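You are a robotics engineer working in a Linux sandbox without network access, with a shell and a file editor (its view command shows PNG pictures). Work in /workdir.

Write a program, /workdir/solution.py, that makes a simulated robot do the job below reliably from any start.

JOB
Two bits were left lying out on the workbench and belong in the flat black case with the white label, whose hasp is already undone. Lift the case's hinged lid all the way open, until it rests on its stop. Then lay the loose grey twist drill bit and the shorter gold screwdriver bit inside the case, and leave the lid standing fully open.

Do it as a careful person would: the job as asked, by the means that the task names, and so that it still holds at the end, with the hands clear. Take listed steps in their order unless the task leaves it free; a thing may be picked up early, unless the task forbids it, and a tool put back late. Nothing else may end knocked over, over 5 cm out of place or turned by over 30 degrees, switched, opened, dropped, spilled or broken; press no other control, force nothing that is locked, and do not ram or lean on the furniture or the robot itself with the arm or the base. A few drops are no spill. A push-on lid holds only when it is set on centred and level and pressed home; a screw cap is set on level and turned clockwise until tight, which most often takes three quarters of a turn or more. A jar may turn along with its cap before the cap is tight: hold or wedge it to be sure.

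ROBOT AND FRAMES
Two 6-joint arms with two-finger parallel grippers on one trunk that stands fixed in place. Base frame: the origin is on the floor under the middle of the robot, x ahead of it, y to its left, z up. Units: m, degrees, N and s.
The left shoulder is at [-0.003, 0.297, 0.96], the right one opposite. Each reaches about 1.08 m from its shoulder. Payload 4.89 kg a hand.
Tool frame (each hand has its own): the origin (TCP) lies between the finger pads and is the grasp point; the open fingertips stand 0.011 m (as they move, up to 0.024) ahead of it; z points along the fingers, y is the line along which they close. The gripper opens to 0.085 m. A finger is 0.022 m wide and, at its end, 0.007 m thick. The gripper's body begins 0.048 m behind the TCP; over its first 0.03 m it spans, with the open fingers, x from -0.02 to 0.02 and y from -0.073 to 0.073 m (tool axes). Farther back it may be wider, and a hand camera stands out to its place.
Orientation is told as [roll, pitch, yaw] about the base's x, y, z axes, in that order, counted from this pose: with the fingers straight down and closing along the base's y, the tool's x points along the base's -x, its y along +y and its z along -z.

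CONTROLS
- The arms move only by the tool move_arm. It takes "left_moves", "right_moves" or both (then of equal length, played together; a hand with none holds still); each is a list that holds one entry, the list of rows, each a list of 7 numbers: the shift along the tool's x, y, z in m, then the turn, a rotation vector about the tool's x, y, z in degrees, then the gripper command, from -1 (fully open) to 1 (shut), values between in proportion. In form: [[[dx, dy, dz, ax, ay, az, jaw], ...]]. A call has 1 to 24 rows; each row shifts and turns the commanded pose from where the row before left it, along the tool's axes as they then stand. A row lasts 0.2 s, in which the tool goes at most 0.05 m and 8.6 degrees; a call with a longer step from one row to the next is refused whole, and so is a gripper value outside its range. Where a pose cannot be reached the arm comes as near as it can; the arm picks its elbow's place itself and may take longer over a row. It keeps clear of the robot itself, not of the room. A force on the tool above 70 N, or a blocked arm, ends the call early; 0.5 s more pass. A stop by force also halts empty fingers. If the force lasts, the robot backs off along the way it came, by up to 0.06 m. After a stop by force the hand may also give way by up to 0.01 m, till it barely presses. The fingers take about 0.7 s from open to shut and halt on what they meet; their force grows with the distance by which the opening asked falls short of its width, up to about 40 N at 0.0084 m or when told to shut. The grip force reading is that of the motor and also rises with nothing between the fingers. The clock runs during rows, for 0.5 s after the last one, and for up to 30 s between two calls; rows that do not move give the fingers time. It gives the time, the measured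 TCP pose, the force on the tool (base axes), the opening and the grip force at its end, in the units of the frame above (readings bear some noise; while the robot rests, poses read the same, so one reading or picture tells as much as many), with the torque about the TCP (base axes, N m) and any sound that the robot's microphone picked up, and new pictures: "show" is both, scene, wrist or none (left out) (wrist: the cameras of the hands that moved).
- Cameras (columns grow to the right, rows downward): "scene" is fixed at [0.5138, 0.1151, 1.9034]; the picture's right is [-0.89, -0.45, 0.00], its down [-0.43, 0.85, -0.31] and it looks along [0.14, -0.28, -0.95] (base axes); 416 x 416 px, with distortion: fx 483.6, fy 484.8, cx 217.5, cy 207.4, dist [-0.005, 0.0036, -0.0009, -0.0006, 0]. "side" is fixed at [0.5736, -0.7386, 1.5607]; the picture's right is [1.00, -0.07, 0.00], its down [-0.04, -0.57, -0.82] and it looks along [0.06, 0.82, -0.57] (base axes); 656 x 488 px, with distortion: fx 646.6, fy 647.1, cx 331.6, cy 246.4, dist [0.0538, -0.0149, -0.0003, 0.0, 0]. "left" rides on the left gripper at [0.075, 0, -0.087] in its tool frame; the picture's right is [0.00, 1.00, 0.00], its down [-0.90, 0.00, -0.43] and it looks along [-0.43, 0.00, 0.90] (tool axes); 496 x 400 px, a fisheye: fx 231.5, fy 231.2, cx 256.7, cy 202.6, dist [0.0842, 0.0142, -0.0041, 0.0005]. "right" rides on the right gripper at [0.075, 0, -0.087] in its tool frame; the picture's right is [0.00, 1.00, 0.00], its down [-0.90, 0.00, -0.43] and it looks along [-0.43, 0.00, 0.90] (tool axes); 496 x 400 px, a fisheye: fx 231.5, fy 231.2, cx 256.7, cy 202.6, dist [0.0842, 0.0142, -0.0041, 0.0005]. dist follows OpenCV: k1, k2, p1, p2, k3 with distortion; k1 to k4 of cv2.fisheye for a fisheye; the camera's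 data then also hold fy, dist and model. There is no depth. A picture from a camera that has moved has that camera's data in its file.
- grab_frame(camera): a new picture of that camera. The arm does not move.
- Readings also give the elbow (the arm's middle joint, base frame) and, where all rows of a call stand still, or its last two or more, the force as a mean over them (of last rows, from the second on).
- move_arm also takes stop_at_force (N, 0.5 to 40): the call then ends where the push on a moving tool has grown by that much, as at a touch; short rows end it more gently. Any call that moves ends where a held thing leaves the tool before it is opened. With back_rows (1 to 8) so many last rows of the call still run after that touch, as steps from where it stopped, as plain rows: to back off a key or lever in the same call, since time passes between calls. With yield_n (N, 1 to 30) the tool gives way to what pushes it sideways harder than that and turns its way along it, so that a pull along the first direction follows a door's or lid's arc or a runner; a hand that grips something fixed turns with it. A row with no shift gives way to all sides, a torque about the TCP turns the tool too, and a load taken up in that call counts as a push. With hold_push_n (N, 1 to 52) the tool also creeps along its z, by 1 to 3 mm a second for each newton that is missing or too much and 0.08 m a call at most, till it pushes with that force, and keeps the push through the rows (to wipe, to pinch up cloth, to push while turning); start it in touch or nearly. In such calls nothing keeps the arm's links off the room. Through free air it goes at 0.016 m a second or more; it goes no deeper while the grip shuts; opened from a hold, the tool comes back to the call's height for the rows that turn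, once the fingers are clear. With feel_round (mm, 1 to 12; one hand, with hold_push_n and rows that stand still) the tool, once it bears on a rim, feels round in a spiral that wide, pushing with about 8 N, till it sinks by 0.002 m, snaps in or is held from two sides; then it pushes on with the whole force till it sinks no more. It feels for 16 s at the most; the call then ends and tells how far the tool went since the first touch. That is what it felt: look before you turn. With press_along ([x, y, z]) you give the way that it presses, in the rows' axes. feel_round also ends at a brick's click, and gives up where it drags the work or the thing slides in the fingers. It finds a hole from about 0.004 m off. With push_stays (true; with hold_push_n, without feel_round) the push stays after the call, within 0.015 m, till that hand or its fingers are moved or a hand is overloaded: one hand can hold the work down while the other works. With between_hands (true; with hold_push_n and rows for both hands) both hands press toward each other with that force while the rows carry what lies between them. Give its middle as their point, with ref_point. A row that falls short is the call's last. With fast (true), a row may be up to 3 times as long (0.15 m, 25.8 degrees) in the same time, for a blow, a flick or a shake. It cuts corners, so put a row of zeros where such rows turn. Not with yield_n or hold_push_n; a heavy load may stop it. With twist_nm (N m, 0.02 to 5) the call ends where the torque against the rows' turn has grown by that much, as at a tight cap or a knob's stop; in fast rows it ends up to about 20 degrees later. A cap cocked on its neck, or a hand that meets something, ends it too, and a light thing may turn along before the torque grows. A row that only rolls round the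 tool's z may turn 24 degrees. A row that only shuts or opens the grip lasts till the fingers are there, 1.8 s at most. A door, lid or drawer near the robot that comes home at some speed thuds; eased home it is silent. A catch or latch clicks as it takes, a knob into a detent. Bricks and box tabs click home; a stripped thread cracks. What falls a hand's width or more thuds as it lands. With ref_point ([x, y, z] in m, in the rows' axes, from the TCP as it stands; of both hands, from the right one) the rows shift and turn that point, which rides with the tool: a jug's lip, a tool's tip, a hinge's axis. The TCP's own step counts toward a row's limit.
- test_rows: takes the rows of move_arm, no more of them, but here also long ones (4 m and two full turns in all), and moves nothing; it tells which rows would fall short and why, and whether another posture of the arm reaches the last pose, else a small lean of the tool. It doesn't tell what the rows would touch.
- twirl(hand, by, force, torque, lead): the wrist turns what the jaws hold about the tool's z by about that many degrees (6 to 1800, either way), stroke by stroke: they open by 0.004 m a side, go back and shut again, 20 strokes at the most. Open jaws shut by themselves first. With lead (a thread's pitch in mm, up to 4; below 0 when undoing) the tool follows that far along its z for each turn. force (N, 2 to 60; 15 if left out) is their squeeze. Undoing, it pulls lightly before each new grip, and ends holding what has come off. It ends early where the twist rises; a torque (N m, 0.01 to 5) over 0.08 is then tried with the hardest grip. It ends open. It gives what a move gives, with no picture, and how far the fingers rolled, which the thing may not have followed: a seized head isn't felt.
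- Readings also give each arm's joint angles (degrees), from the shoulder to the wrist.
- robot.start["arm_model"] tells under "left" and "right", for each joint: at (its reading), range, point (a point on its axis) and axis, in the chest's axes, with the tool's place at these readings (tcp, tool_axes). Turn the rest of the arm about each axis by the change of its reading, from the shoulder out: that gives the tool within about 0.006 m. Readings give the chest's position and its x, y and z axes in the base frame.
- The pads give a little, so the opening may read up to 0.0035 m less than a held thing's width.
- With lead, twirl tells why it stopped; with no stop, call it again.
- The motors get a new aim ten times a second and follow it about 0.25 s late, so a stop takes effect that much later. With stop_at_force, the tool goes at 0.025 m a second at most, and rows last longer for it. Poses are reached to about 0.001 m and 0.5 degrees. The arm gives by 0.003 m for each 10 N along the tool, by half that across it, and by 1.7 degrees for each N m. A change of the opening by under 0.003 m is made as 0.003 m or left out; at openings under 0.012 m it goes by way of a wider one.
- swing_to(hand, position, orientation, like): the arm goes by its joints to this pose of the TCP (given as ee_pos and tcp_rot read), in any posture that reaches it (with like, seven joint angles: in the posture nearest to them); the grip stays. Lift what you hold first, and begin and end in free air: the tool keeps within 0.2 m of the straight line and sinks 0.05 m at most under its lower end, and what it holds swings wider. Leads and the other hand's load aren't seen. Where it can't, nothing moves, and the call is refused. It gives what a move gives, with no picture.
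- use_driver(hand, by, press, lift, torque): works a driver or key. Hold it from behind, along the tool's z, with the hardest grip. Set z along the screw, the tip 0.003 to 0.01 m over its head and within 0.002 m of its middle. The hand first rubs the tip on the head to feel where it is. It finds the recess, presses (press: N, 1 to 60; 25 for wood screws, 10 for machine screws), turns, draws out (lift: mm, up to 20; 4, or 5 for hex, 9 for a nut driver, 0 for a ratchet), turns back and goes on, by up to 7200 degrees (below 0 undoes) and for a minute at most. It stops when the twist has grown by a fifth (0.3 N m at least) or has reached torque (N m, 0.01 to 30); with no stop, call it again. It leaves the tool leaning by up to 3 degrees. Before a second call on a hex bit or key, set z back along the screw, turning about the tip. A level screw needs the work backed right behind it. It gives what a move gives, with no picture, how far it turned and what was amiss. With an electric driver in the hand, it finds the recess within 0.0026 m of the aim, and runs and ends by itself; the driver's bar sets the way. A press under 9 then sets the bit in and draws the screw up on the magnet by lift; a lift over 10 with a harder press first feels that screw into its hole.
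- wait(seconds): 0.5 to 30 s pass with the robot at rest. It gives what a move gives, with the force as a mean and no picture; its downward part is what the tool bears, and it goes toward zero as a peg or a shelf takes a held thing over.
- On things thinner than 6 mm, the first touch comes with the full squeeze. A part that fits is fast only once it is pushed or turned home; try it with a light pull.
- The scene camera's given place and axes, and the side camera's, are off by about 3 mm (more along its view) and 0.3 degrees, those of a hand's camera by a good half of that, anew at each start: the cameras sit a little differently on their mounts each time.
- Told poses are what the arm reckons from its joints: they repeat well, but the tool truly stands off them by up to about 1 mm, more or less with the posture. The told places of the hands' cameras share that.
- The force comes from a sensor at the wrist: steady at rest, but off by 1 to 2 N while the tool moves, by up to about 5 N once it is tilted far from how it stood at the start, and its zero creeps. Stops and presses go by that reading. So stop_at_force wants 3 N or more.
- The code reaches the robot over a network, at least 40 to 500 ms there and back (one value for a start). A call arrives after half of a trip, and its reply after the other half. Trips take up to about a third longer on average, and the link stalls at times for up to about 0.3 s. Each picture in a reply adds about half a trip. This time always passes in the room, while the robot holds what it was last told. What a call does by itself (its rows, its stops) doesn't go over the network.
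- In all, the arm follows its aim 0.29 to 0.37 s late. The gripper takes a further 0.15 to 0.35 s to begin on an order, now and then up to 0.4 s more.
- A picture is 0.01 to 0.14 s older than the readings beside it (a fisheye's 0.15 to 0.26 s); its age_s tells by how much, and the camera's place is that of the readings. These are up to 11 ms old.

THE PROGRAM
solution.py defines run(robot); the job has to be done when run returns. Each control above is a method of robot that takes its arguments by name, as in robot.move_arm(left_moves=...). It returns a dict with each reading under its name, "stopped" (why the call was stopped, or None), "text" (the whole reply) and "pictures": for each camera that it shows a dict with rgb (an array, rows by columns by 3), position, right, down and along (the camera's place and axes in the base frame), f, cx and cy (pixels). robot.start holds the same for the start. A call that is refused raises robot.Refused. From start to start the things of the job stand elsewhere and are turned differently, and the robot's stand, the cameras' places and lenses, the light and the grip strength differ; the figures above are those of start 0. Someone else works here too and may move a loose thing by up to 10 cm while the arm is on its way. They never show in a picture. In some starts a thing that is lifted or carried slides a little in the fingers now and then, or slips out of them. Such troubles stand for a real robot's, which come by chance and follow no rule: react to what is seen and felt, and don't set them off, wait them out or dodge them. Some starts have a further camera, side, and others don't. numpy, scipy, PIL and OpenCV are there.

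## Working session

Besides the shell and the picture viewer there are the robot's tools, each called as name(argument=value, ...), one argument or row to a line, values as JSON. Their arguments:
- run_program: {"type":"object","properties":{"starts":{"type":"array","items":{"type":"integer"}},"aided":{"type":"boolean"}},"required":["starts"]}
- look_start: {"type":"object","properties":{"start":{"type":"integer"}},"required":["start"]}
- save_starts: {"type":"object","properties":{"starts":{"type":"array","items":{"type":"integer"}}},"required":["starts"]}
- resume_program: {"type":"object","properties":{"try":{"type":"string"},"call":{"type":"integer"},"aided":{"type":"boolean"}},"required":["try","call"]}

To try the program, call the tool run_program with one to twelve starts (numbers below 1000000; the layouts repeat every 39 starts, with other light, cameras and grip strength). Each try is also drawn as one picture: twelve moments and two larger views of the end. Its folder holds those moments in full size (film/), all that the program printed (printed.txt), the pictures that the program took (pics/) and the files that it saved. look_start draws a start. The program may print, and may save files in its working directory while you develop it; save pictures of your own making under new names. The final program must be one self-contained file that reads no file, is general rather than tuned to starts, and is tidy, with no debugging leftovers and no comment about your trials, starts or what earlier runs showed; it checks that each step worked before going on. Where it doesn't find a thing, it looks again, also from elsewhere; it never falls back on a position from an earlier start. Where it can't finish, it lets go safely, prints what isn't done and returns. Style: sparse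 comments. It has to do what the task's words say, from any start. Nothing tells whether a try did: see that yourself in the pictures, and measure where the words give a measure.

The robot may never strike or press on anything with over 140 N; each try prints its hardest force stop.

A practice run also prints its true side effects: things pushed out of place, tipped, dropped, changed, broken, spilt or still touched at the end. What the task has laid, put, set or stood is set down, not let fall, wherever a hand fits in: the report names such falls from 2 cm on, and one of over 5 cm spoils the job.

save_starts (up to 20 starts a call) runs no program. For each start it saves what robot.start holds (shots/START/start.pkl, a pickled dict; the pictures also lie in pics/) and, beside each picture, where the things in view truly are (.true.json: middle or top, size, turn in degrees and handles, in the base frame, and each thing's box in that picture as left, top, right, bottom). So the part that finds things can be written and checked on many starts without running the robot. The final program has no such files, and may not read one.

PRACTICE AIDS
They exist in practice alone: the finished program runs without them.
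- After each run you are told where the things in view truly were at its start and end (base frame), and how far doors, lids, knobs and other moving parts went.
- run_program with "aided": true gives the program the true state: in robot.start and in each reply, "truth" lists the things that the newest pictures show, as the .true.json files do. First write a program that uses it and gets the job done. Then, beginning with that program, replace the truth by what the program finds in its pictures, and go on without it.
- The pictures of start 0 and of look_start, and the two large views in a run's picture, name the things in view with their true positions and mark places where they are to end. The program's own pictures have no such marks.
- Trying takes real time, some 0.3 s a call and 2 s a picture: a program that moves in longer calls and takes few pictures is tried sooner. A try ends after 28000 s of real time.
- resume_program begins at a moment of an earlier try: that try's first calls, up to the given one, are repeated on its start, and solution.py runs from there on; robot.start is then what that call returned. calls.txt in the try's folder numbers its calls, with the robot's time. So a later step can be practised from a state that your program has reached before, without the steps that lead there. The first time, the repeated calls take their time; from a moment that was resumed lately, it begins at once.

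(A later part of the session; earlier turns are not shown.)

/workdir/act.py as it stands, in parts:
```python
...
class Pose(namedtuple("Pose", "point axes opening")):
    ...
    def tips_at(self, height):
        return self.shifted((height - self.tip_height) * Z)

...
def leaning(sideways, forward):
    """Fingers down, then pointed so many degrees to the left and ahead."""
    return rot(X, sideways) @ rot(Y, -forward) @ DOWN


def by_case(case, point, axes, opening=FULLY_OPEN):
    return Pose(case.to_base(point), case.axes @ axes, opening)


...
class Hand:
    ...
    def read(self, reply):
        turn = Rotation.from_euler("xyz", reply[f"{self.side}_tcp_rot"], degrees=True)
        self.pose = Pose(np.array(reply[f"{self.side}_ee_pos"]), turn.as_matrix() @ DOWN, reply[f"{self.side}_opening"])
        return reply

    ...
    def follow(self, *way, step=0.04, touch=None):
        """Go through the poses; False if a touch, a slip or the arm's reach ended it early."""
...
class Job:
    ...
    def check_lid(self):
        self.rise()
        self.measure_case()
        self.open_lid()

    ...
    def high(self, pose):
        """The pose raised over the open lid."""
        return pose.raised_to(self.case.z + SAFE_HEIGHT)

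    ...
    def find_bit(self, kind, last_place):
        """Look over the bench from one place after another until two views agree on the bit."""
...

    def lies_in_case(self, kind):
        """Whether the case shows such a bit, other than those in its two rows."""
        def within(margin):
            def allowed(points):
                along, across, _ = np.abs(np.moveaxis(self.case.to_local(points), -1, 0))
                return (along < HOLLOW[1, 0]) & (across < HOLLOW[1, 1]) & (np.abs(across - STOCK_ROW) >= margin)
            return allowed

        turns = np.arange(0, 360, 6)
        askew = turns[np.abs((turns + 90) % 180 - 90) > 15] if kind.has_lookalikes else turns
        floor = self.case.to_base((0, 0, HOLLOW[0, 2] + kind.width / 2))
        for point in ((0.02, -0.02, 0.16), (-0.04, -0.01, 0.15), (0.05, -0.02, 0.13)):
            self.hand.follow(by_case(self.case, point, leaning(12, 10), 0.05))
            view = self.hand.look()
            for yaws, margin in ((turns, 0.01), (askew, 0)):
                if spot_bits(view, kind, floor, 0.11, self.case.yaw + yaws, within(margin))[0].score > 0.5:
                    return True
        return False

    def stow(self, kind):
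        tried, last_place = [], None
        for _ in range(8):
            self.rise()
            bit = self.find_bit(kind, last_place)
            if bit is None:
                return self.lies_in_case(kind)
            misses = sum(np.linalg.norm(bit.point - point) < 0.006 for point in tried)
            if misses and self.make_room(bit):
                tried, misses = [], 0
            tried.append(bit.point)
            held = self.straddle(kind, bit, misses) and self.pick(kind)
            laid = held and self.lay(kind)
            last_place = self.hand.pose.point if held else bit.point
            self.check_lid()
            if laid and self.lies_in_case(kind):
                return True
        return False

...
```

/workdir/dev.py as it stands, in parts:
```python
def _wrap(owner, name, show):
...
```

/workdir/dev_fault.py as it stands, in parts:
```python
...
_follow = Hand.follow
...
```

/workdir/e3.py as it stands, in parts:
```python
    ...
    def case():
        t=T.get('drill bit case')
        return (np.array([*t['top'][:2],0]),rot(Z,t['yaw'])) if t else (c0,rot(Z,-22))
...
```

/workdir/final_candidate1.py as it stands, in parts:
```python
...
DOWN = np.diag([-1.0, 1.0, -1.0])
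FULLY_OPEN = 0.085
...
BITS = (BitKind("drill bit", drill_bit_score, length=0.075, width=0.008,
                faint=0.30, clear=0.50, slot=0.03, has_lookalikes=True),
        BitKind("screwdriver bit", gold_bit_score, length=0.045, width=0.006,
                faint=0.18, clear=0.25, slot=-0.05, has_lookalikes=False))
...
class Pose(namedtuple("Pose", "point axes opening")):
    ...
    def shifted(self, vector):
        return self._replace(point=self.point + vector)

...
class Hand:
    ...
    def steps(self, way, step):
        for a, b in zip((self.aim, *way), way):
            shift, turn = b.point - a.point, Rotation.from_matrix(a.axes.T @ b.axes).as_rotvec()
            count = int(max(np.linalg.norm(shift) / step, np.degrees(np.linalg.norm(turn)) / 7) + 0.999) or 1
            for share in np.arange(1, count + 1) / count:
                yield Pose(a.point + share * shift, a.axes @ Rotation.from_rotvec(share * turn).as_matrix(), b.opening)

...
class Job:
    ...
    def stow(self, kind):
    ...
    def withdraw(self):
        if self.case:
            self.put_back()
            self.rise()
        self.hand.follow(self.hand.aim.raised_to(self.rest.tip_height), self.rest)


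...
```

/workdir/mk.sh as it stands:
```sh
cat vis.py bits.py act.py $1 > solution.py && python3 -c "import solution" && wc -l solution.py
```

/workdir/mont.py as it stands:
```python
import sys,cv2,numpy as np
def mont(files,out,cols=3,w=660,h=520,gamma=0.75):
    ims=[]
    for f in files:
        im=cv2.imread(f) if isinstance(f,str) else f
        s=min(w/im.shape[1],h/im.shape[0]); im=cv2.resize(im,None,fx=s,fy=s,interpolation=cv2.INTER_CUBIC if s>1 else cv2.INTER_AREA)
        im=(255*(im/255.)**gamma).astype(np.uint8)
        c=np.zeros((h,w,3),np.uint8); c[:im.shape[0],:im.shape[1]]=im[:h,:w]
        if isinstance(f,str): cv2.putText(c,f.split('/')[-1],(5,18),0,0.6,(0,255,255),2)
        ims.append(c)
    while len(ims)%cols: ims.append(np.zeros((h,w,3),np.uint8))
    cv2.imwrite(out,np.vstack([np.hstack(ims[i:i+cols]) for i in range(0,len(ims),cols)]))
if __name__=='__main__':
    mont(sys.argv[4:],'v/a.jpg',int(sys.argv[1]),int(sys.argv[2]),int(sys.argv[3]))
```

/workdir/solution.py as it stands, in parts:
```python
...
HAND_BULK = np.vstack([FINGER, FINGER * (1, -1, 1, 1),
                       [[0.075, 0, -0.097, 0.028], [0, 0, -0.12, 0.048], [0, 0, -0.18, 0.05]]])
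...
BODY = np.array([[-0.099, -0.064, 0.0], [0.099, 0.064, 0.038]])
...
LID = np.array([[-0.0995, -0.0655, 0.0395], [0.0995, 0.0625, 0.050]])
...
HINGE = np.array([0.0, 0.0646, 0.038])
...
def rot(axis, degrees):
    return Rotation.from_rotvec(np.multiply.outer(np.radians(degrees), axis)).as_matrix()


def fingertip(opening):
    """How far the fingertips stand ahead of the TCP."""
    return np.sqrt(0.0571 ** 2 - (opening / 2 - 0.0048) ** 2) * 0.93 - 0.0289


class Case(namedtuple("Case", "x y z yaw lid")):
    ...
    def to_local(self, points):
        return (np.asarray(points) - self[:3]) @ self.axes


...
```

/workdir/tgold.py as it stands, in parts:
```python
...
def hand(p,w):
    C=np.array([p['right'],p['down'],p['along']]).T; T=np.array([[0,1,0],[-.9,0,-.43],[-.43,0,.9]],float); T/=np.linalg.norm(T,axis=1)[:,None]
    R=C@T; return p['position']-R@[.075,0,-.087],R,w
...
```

```bash
cd /workdir; awk '{printf "%s:%s:%s ", $1,$2,substr($4,1,4)}' runs/031_start1034/calls.txt | cut -c1-1500; echo; python3 mont.py 3 496 400 $(ls runs/031_start1034/pics/*_right.png | tail -n +5 | head -6)
```

```text
1:1.2:move 2:5.0:move 3:5.0:grab 4:7.4:move 5:9.8:move 6:13.7:move 7:14.6:move 8:15.6:move 9:17.8:move 10:20.0:move 11:24.5:move 12:25.5:move 13:27.2:move 14:27.2:grab 15:30.6:move 16:35.0:move 17:36.7:move 18:37.9:move 19:40.4:move 20:40.4:grab 21:43.2:move 22:44.9:move 23:44.9:grab 24:46.2:move 25:46.2:grab 26:47.6:test 27:58.1:move 28:62.8:move 29:66.6:move 30:67.5:move 31:68.9:move 32:70.4:move 33:72.6:move 34:74.8:move 35:74.9:grab 36:76.8:move 37:78.6:move 38:78.7:grab 39:80.0:move 40:80.0:grab 41:81.3:test 42:91.5:move 43:96.2:move 44:99.7:move 45:100.5:move 46:101.8:move 47:103.4:move 48:104.8:move 49:106.7:move 50:108.3:move 51:108.4:grab 52:110.4:move 53:112.0:move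 54:112.1:grab 55:113.4:move 56:113.4:grab 57:115.2:test 58:126.6:move 59:131.2:move 60:134.8:move 61:135.6:move 62:136.9:move 63:138.5:move 64:140.4:move 65:142.4:move 66:143.6:move 67:143.7:grab 68:145.7:move 69:147.5:move 70:147.5:grab 71:148.8:move 72:148.9:grab 73:150.4:test 74:159.7:move 75:164.4:move 76:167.7:move 77:168.5:move 78:169.8:move 79:171.4:move 80:173.3:move 81:175.2:move 82:178.8:move 83:178.9:grab 84:180.9:move 85:182.7:move 86:182.8:grab 87:184.1:move 88:184.1:grab 89:187.4:move 90:187.4:grab 91:191.0:move 92:191.0:grab 93:193.9:move 94:194.0:grab 95:197.8:move 96:197.9:grab 97:201.1:move 98:201.2:grab 99:202.7:move 100:202.8:grab 101:204.6:move 102:204.6:grab 103:206.5:move 104:208.2:move 105:208.2:grab 106:209.5:move 107:209.6:grab 108:213.8:move 109:213.8:grab 110:216.1:test 111:224
```

View /workdir/v/a.jpg

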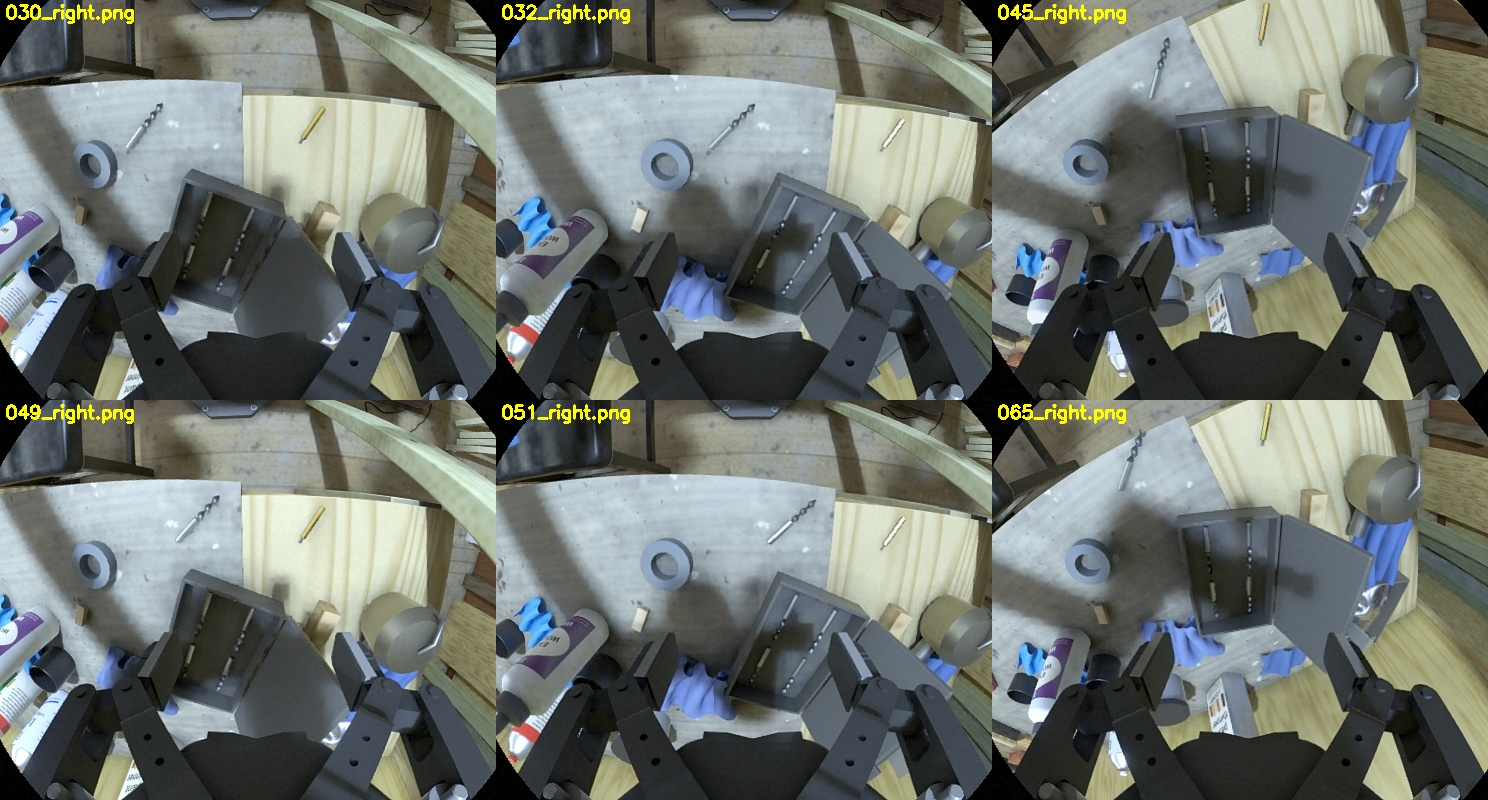

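```bash
cd /workdir && ls runs/031_start1034/pics/*_right.png | xargs -n1 basename | tr '\n' ' '; python3 mont.py 3 496 400 $(ls runs/031_start1034/pics/*_right.png | tail -n +11 | sed -n '2p;3p;4p;5p;7p;10p')
```

```text
000_right.png 003_right.png 018_right.png 026_right.png 030_right.png 032_right.png 045_right.png 049_right.png 051_right.png 065_right.png 068_right.png 071_right.png 085_right.png 088_right.png 090_right.png 105_right.png 108_right.png 110_right.png 112_right.png 115_right.png 117_right.png 119_right.png 122_right.png 124_right.png 126_right.png 129_right.png 131_right.png 134_right.png 152_right.png 155_right.png 158_right.png 
```

View /workdir/v/a.jpg

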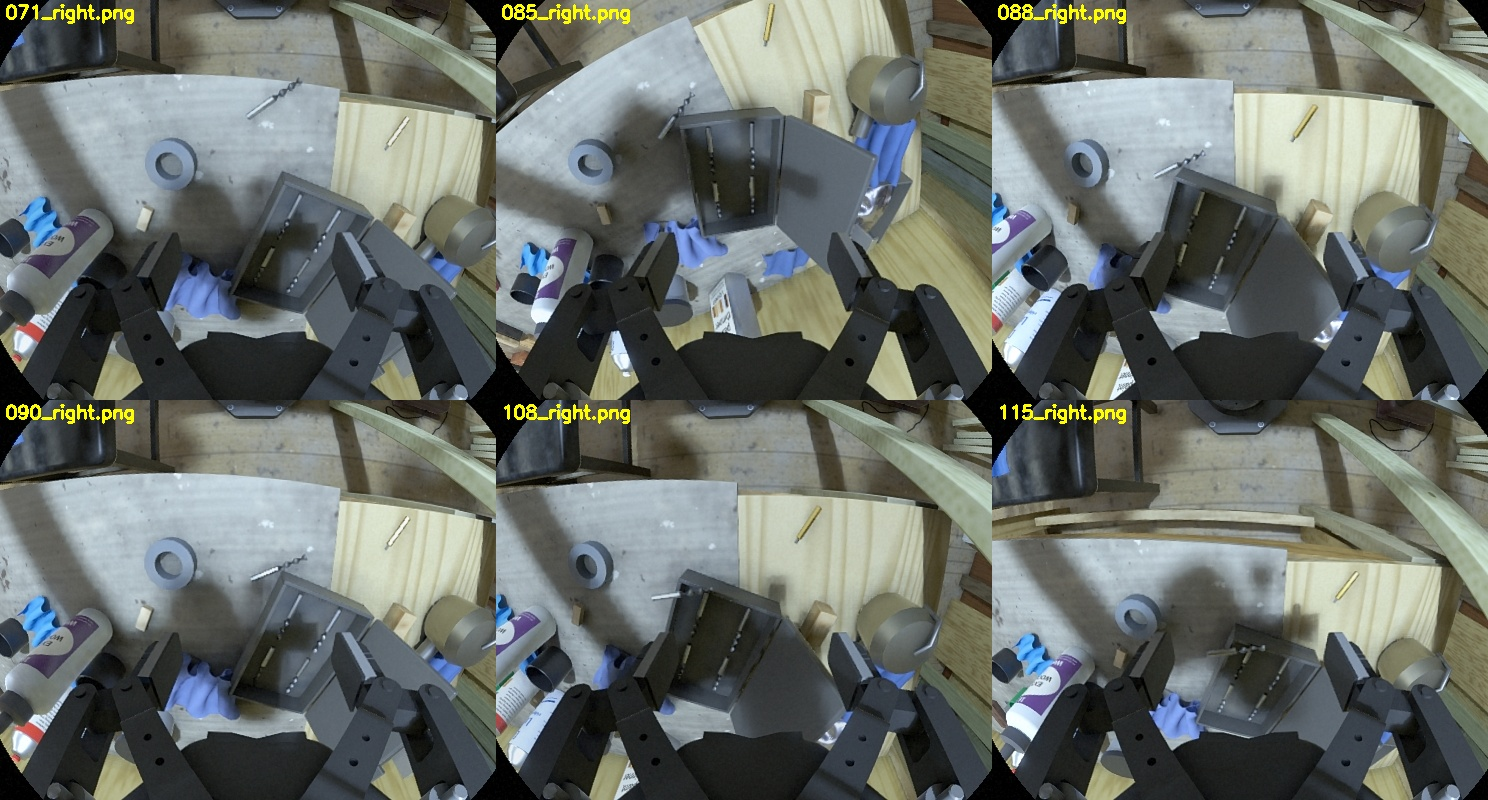

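```bash
cd /workdir && cat dev_fault.py dev_resume.py && cp act.py act_v3.py && python3 - <<'E'
s=open('act.py').read()
s=s.replace('''    def lies_in_case(self, kind):
''','''    def sweep_rim(self):
        """Run the fingertips just over the rim, to tip off a bit that has come to rest on it."""
        axes, level = leaning(12, 0), self.case.z + BODY[1, 2] + 0.003
        way = [by_case(self.case, np.r_[corner, 0] - fingertip(0) * axes[:, 2], axes, 0).tips_at(level)
               for corner in ((0.08, -0.062), (-0.097, -0.062), (-0.097, 0.045))]
        if self.hand.follow(self.high(way[0]), way[0], touch=6):
            self.hand.follow(*way[1:], step=0.005, touch=6)
        self.check_lid()

    def lies_in_case(self, kind):
''')
s=s.replace('''            if bit is None:
                return self.lies_in_case(kind)
''','''            if bit is None and last_place is not None:
                self.sweep_rim()
                bit = self.find_bit(kind, last_place)
            if bit is None:
                return self.lies_in_case(kind)
''')
open('act.py','w').write(s)
E
python3 - <<'E'
import os; os.chdir('/workdir'); os.system('sh mk.sh')
from solution import *
c=Case(.805,.055,.9,-22,110)
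for lean in (0,12,20):
  axes=leaning(lean,0)
  for y in (.03,.045,.055):
    p=by_case(c,np.r_[-.097,y,0]-fingertip(0)*axes[:,2],axes,0).tips_at(.941); ce=c.to_local(p.bulk); pts=HINGE+(ce-HINGE)@rot(X,-c.lid)
    print(lean,y,(np.linalg.norm(pts-np.clip(pts,*LID),axis=-1)-HAND_BULK[:,3]).min().round(3),end=' | ')
E
```

```text
_left = {}
_follow = Hand.follow
def _faulty(self, *way, **k):
    if self.side == 'right' and self.aim.opening == 0 and self.pose.opening > 0.004 and k.get('step') == 0.03:
        name = 'drill' if self.pose.opening > 0.0072 else 'gold'
        if _left.get(name, 0):
            _left[name] -= 1
            steps = list(self.steps(way, 0.02)); want = _rng.uniform(-0.015, 0.03)
            out = [(np.abs(_job.case.to_local(p.point)[:2]) - BODY[1, :2]).max() for p in steps]
            i = next(i for i, o in enumerate(out) if o < want + 0.01)
            print(f'DROP{_job.case.to_local(steps[i].point)[:2].round(3)}', end=' ')
            _follow(self, *steps[:i], *[p._replace(opening=0.02) for p in steps[i:i + 2]], step=0.04)
            _follow(self, self.aim._replace(opening=0))
            return False
    return _follow(self, *way, **k)
Hand.follow = _faulty
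_init = Job.__init__
def _i(self, robot):
    global _job, _rng
    _job = self; _init(self, robot)
    _rng = np.random.default_rng(int(abs(robot.start['right_ee_pos'][0] * 1e4 + robot.start['pictures']['scene']['f'] * 10)))
    _left.update(drill=1, gold=1)
Job.__init__ = _i

def run(robot):
    job = Job(robot)
    job.case = job.first_place = Case(0.752, 0.004, 0.899, -22, 110)
    job.rest = Pose(np.array([0.42, -0.216, 1.28]), DOWN, FULLY_OPEN)
    job.check_lid()
    for kind in BITS:
        print(job.stow(kind))
    job.check_lid()
    job.withdraw()
764 solution.py
0 0.03 0.006 | 0 0.045 -0.008 | 0 0.055 -0.017 | 12 0.03 0.027 | 12 0.045 0.013 | 12 0.055 0.003 | 20 0.03 0.031 | 20 0.045 0.017 | 20 0.055 0.007 | 
```

```bash
cd /workdir && sed -i 's/(-0.097, 0.045))\]/(-0.097, 0.04))]/' act.py && cat >> dev.py <<'E'
_wrap(Job, 'sweep_rim', lambda r, j: 'SWEPT')
E
cat > dev_resume.py <<'E'

def run(robot):
    job = Job(robot)
    job.case = job.first_place = Case(0.804, 0.055, 0.8995, -22, 110)
    job.rest = Pose(np.array([0.42, -0.216, 1.28]), DOWN, FULLY_OPEN)
    job.check_lid()
    job.sweep_rim()
    print(job.stow(BITS[0]))
    job.check_lid()
    job.withdraw()
E
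sh mk.sh "dev.py dev_resume.py"
```

```text
805 solution.py
```

resume_program(
  try="031_start1034",
  call=81,
)

```text
start 1034: the program ran to its end; ended at 302 s after 54 calls; force stops 0; side effects: none; picture: runs/033_start1034/film.png
truly, at the start (base frame, m): drill bit case lid middle [0.805, 0.054, 0.945], turned to 0.2 degrees (shut 0.0, open 110.0); drill bit middle [0.631, -0.023, 0.904], turned 134.0 degrees; drill bit case top [0.805, 0.055, 0.905], turned -22.0 degrees; driver bit middle [0.634, 0.182, 0.902], turned -31.0 degrees; long treated stud middle [0.654, 0.375, 1.101], turned -1.0 degrees
truly, at the end (base frame, m): drill bit case lid middle [0.841, 0.142, 0.999], turned to 110.0 degrees (shut 0.0, open 110.0); drill bit middle [0.833, 0.046, 0.909], turned -22.0 degrees; drill bit case top [0.805, 0.056, 0.905], turned -22.0 degrees; driver bit middle [0.634, 0.182, 0.902], turned -31.0 degrees; long treated stud middle [0.654, 0.375, 1.101], turned -1.0 degrees
truly, parts that move: drill bit case lid turns from 0 (shut) to 110 (open) degrees: 0.2 at the start, -0 to 110 on the way, 110 at the end; drill bit case hasp turns from 0 (shut) to 80 (open) degrees: 80 at the start, 80 to 80 on the way, 80 at the end; steel hinge leaf turns from 0 (shut) to 175 (open) degrees: 0 at the start, 0 to 0 on the way, 0 at the end
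L107 L111 SWEPT (0.69,0.631,0.060,71) g1 STOP[ is now the measured one [-154.   14.   -1.] op0.0] LAYFAIL L109 (0.67,0.661,0.053,50) g1 g0 L111 in True
L111
```

```bash
cd /workdir && python3 - <<'E'
s=open('dev_fault.py').read()
s=s.replace("steps = list(self.steps(way, 0.02)); want = _rng.uniform(-0.015, 0.03)","steps = list(self.steps(way, 0.004)); want = _rng.uniform(-0.018, 0.0)")
s=s.replace("if o < want + 0.01)","if o < want)")
s=s.replace("_follow(self, *steps[:i], *[p._replace(opening=0.02) for p in steps[i:i + 2]], step=0.04)","_follow(self, *steps[:i:6], steps[i], steps[i]._replace(opening=0.03), step=0.04); _follow(self, self.aim.shifted(0.04 * Z))")
open('dev_fault2.py','w').write(s)
E
sh mk.sh "dev.py dev_fault2.py"
```

```text
819 solution.py
```

run_program(
  starts=[0,2,6,13,16,22],
)

```text
start 0: the program ran to its end; ended at 294 s after 131 calls; force stops 0; side effects: drill bit was let fall 4 cm into its place; driver bit was let fall 3 cm into its place; picture: runs/034_start0/film.png
truly, at the start (base frame, m): drill bit case lid middle [0.805, -0.046, 0.945], turned to 0.2 degrees (shut 0.0, open 110.0); drill bit middle [0.66, -0.13, 0.904], turned 90.0 degrees; drill bit case top [0.805, -0.045, 0.905], turned -22.0 degrees; driver bit middle [0.647, 0.021, 0.903], turned -115.0 degrees; long treated stud middle [0.654, 0.275, 1.101], turned -1.0 degrees; insulating tape roll middle [0.675, -0.205, 0.909], turned 0.0 degrees
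truly, at the end (base frame, m): drill bit case lid middle [0.842, 0.042, 0.999], turned to 110.0 degrees (shut 0.0, open 110.0); drill bit middle [0.734, -0.022, 0.917], turned 79.0 degrees; drill bit case top [0.805, -0.044, 0.905], turned -23.0 degrees; driver bit middle [0.774, -0.02, 0.908], turned 161.0 degrees; long treated stud middle [0.654, 0.275, 1.101], turned -1.0 degrees; insulating tape roll middle [0.675, -0.205, 0.909], turned 0.0 degrees
truly, parts that move: drill bit case lid turns from 0 (shut) to 110 (open) degrees: 0.2 at the start, -0 to 110 on the way, 110 at the end; drill bit case hasp turns from 0 (shut) to 80 (open) degrees: 80 at the start, 80 to 80 on the way, 80 at the end; steel hinge leaf turns from 0 (shut) to 175 (open) degrees: 0 at the start, 0 to 0 on the way, 0 at the end
g-2 L62 L109 (0.80,0.659,-0.135,90) g1 DROP[-0.017 -0.054] LAYFAIL L111 None L111 SWEPT None in2 (0.91,0.647,0.023,66) g-0 DROP[-0.089 -0.002] LAYFAIL L109 None L111 SWEPT None in L109 Done: the lid stands open and both bits lie in the case.

start 2: the program ran to its end; ended at 351 s after 151 calls; force stops 0; side effects: drill bit was let fall 4 cm into its place; picture: runs/034_start2/film.png
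truly, at the start (base frame, m): drill bit case lid middle [0.855, -0.046, 0.945], turned to 0.2 degrees (shut 0.0, open 110.0); drill bit middle [0.678, -0.128, 0.904], turned 132.0 degrees; drill bit case top [0.855, -0.045, 0.905], turned -22.0 degrees; driver bit middle [0.676, 0.064, 0.902], turned -74.0 degrees; exterior wood glue bottle middle [0.822, -0.355, 1.01], turned -50.0 degrees; insulating tape roll middle [0.725, -0.205, 0.909], turned 0.0 degrees; long treated stud middle [0.704, 0.275, 1.101], turned -1.0 degrees; maple offcut middle [0.805, -0.26, 0.906], turned -30.0 degrees
truly, at the end (base frame, m): drill bit case lid middle [0.907, 0.035, 0.999], turned to 110.0 degrees (shut 0.0, open 110.0); drill bit middle [0.829, -0.081, 0.909], turned 151.0 degrees; drill bit case top [0.87, -0.051, 0.905], turned -23.0 degrees; driver bit middle [0.819, -0.029, 0.908], turned 157.0 degrees; exterior wood glue bottle middle [0.822, -0.355, 1.01], turned -50.0 degrees; insulating tape roll middle [0.725, -0.205, 0.909], turned 0.0 degrees; maple offcut middle [0.805, -0.26, 0.906], turned -30.0 degrees; long treated stud middle [0.704, 0.275, 1.101], turned -1.0 degrees
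truly, parts that move: drill bit case lid turns from 0 (shut) to 110 (open) degrees: 0.2 at the start, -0 to 110 on the way, 110 at the end; drill bit case hasp turns from 0 (shut) to 80 (open) degrees: 80 at the start, 80 to 80 on the way, 80 at the end; steel hinge leaf turns from 0 (shut) to 175 (open) degrees: 0 at the start, 0 to 0 on the way, 0 at the end
g-0 L63 L109 (0.77,0.681,-0.129,132) g1 DROP[-0.024 -0.053] LAYFAIL L109 None L109 SWEPT None in2 (0.89,0.676,0.067,105) g0 EMPTY L109 (0.82,0.683,0.030,285) g0 DROP[-0.097 -0.003] LAYFAIL L109 (0.89,0.759,0.033,57) L109 (0.86,0.759,0.033,236) TRACK(0.870,-0.051,0.899,-23,109) L109 ROOM g0 g0 L109 in L109 Done: the lid stands open and both bits lie in the case.

start 6: the program ran to its end; ended at 311 s after 129 calls; force stops 0; side effects: drill bit was let fall 2 cm into its place; picture: runs/034_start6/film.png
truly, at the start (base frame, m): drill bit case lid middle [0.755, 0.054, 0.945], turned to 0.2 degrees (shut 0.0, open 110.0); drill bit middle [0.61, -0.03, 0.904], turned 90.0 degrees; drill bit case top [0.755, 0.055, 0.905], turned -22.0 degrees; driver bit middle [0.569, 0.184, 0.902], turned 30.0 degrees; long treated stud middle [0.604, 0.375, 1.101], turned -1.0 degrees; insulating tape roll middle [0.625, -0.105, 0.909], turned 0.0 degrees; exterior wood glue bottle middle [0.722, -0.255, 1.01], turned -50.0 degrees; drill bit case hasp middle [0.723, -0.024, 0.946], turned to 80.0 degrees (shut 0.0, open 80.0); maple offcut middle [0.705, -0.16, 0.906], turned -30.0 degrees; spray gun cup middle [0.723, 0.302, 0.952], turned -30.0 degrees; pine offcut middle [0.71, 0.205, 0.916], turned -20.0 degrees; drill bit case middle [0.755, 0.055, 0.919], turned -22.0 degrees
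truly, at the end (base frame, m): drill bit case lid middle [0.791, 0.142, 0.999], turned to 110.0 degrees (shut 0.0, open 110.0); drill bit middle [0.718, 0.06, 0.913], turned 1.0 degrees; drill bit case top [0.755, 0.056, 0.905], turned -22.0 degrees; driver bit middle [0.694, 0.088, 0.908], turned -64.0 degrees; insulating tape roll middle [0.625, -0.105, 0.909], turned 0.0 degrees; exterior wood glue bottle middle [0.722, -0.255, 1.01], turned -50.0 degrees; long treated stud middle [0.604, 0.375, 1.101], turned -1.0 degrees; maple offcut middle [0.705, -0.16, 0.906], turned -30.0 degrees; drill bit middle [0.702, 0.045, 0.909], turned -22.0 degrees; drill bit case middle [0.755, 0.056, 0.919], turned -22.0 degrees; drill bit middle [0.725, 0.101, 0.909], turned -23.0 degrees; drill bit middle [0.785, 0.011, 0.909], turned -22.0 degrees; drill bit case hasp middle [0.801, 0.169, 1.077], turned to 80.0 degrees (shut 0.0, open 80.0)
truly, parts that move: drill bit case lid turns from 0 (shut) to 110 (open) degrees: 0.2 at the start, -0 to 110 on the way, 110 at the end; drill bit case hasp turns from 0 (shut) to 80 (open) degrees: 80 at the start, 80 to 80 on the way, 80 at the end; steel hinge leaf turns from 0 (shut) to 175 (open) degrees: 0 at the start, 0 to 0 on the way, 0 at the end
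g-3 L62 L110 (0.77,0.610,-0.034,90) g1 DROP[-0.017 -0.053] LAYFAIL L109 None L109 SWEPT None in (0.58,0.566,0.181,30) g-0 DROP[-0.084  0.006] LAYFAIL L109 None L109 SWEPT None in L109 Done: the lid stands open and both bits lie in the case.

start 13: the program ran to its end; ended at 340 s after 133 calls; force stops 0; side effects: none; picture: runs/034_start13/film.png
truly, at the start (base frame, m): drill bit case lid middle [0.755, 0.004, 0.945], turned to 0.2 degrees (shut 0.0, open 110.0); drill bit middle [0.61, -0.08, 0.904], turned 90.0 degrees; drill bit case top [0.755, 0.005, 0.905], turned -22.0 degrees; driver bit middle [0.572, 0.119, 0.902], turned 83.0 degrees; insulating tape roll middle [0.625, -0.155, 0.909], turned 0.0 degrees; long treated stud middle [0.604, 0.325, 1.101], turned -1.0 degrees; exterior wood glue bottle middle [0.722, -0.305, 1.01], turned -50.0 degrees; drill bit case hasp middle [0.723, -0.074, 0.946], turned to 80.0 degrees (shut 0.0, open 80.0); maple offcut middle [0.705, -0.21, 0.906], turned -30.0 degrees
truly, at the end (base frame, m): drill bit case lid middle [0.791, 0.091, 0.999], turned to 110.0 degrees (shut 0.0, open 110.0); drill bit middle [0.721, 0.036, 0.909], turned -12.0 degrees; drill bit case top [0.755, 0.006, 0.905], turned -22.0 degrees; driver bit middle [0.67, 0.04, 0.908], turned 68.0 degrees; long treated stud middle [0.604, 0.325, 1.101], turned -1.0 degrees; insulating tape roll middle [0.625, -0.155, 0.909], turned 0.0 degrees; exterior wood glue bottle middle [0.722, -0.305, 1.01], turned -50.0 degrees; maple offcut middle [0.705, -0.21, 0.906], turned -30.0 degrees; drill bit middle [0.702, -0.005, 0.909], turned -22.0 degrees
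truly, parts that move: drill bit case lid turns from 0 (shut) to 110 (open) degrees: 0.2 at the start, -0 to 110 on the way, 110 at the end; drill bit case hasp turns from 0 (shut) to 80 (open) degrees: 80 at the start, 80 to 80 on the way, 80 at the end; steel hinge leaf turns from 0 (shut) to 175 (open) degrees: 0 at the start, 0 to 0 on the way, 0 at the end
g-1 L62 L108 (0.82,0.611,-0.082,90) g1 DROP[-0.022 -0.058] LAYFAIL L109 None L109 SWEPT None in (1.16,0.572,0.116,263) g-0 DROP[-0.088  0.004] LAYFAIL L109 None L108 SWEPT None NOTIN2 L108 Not done: lay the screwdriver bit in the case

start 16: the program ran to its end; ended at 285 s after 131 calls; force stops 0; side effects: drill bit was let fall 5 cm into its place; driver bit was let fall 4 cm into its place; picture: runs/034_start16/film.png
truly, at the start (base frame, m): drill bit case lid middle [0.805, -0.046, 0.945], turned to 0.2 degrees (shut 0.0, open 110.0); drill bit middle [0.66, -0.13, 0.904], turned 90.0 degrees; drill bit case top [0.805, -0.045, 0.905], turned -22.0 degrees; driver bit middle [0.658, 0.086, 0.902], turned -93.0 degrees; long treated stud middle [0.654, 0.275, 1.101], turned -1.0 degrees
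truly, at the end (base frame, m): drill bit case lid middle [0.841, 0.042, 0.999], turned to 110.0 degrees (shut 0.0, open 110.0); drill bit middle [0.753, -0.078, 0.909], turned -20.0 degrees; drill bit case top [0.805, -0.044, 0.905], turned -23.0 degrees; driver bit middle [0.765, -0.014, 0.908], turned -29.0 degrees; long treated stud middle [0.654, 0.275, 1.101], turned -1.0 degrees
truly, parts that move: drill bit case lid turns from 0 (shut) to 110 (open) degrees: 0.2 at the start, -0 to 110 on the way, 110 at the end; drill bit case hasp turns from 0 (shut) to 80 (open) degrees: 80 at the start, 80 to 80 on the way, 80 at the end; steel hinge leaf turns from 0 (shut) to 175 (open) degrees: 0 at the start, 0 to 0 on the way, 0 at the end
g-1 L63 L110 (0.85,0.659,-0.133,90) g1 DROP[-0.019 -0.056] LAYFAIL L109 None L111 SWEPT None in2 (0.92,0.657,0.088,88) g0 DROP[-0.082  0.011] LAYFAIL L110 None L109 SWEPT None in L109 Done: the lid stands open and both bits lie in the case.

start 22: the program ran to its end; ended at 277 s after 135 calls; force stops 0; side effects: drill bit was let fall 3 cm into its place; driver bit was let fall 4 cm into its place; picture: runs/034_start22/film.png
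truly, at the start (base frame, m): drill bit case lid middle [0.755, 0.004, 0.945], turned to 0.2 degrees (shut 0.0, open 110.0); drill bit middle [0.61, -0.08, 0.904], turned 90.0 degrees; drill bit case top [0.755, 0.005, 0.905], turned -22.0 degrees; driver bit middle [0.568, 0.111, 0.902], turned 51.0 degrees; long treated stud middle [0.604, 0.325, 1.101], turned -1.0 degrees; spray gun cup middle [0.723, 0.252, 0.952], turned -30.0 degrees; pine offcut middle [0.71, 0.155, 0.916], turned -20.0 degrees; denim rag middle [0.844, 0.269, 0.917], its own corners [[0.876, 0.183, 0.917], [0.918, 0.279, 0.95], [0.837, 0.367, 0.9], [0.765, 0.246, 0.923]], 40% lying open
truly, at the end (base frame, m): drill bit case lid middle [0.792, 0.092, 0.999], turned to 110.0 degrees (shut 0.0, open 110.0); drill bit middle [0.711, -0.014, 0.911], turned -21.0 degrees; drill bit case top [0.755, 0.006, 0.905], turned -23.0 degrees; driver bit middle [0.681, 0.022, 0.914], turned 48.0 degrees; long treated stud middle [0.604, 0.325, 1.101], turned -1.0 degrees
truly, parts that move: drill bit case lid turns from 0 (shut) to 110 (open) degrees: 0.2 at the start, -0 to 110 on the way, 110 at the end; drill bit case hasp turns from 0 (shut) to 80 (open) degrees: 80 at the start, 80 to 80 on the way, 80 at the end; steel hinge leaf turns from 0 (shut) to 175 (open) degrees: 0 at the start, 0 to 0 on the way, 0 at the end
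g-1 L64 L108 (0.81,0.609,-0.083,90) g1 DROP[-0.021 -0.059] LAYFAIL L111 None L110 SWEPT None NOTIN2 (0.80,0.567,0.107,229) g0 DROP[-0.085  0.001] LAYFAIL L110 None L111 SWEPT None in2 L110 Not done: lay the drill bit in the case
```

```bash
cd /workdir && sh mk.sh && awk 'length>120' solution.py && cp solution.py final_candidate2.py && diff final_candidate1.py solution.py; grep -c '_wrap\|DROP' solution.py
```

```text
764 solution.py
687a688,696
>     def sweep_rim(self):
>         """Run the fingertips just over the rim, to tip off a bit that has come to rest on it."""
>         axes, level = leaning(12, 0), self.case.z + BODY[1, 2] + 0.003
>         way = [by_case(self.case, np.r_[corner, 0] - fingertip(0) * axes[:, 2], axes, 0).tips_at(level)
>                for corner in ((0.08, -0.062), (-0.097, -0.062), (-0.097, 0.04))]
>         if self.hand.follow(self.high(way[0]), way[0], touch=6):
>             self.hand.follow(*way[1:], step=0.005, touch=6)
>         self.check_lid()
> 
711a721,723
>             if bit is None and last_place is not None:
>                 self.sweep_rim()
>                 bit = self.find_bit(kind, last_place)
0
```

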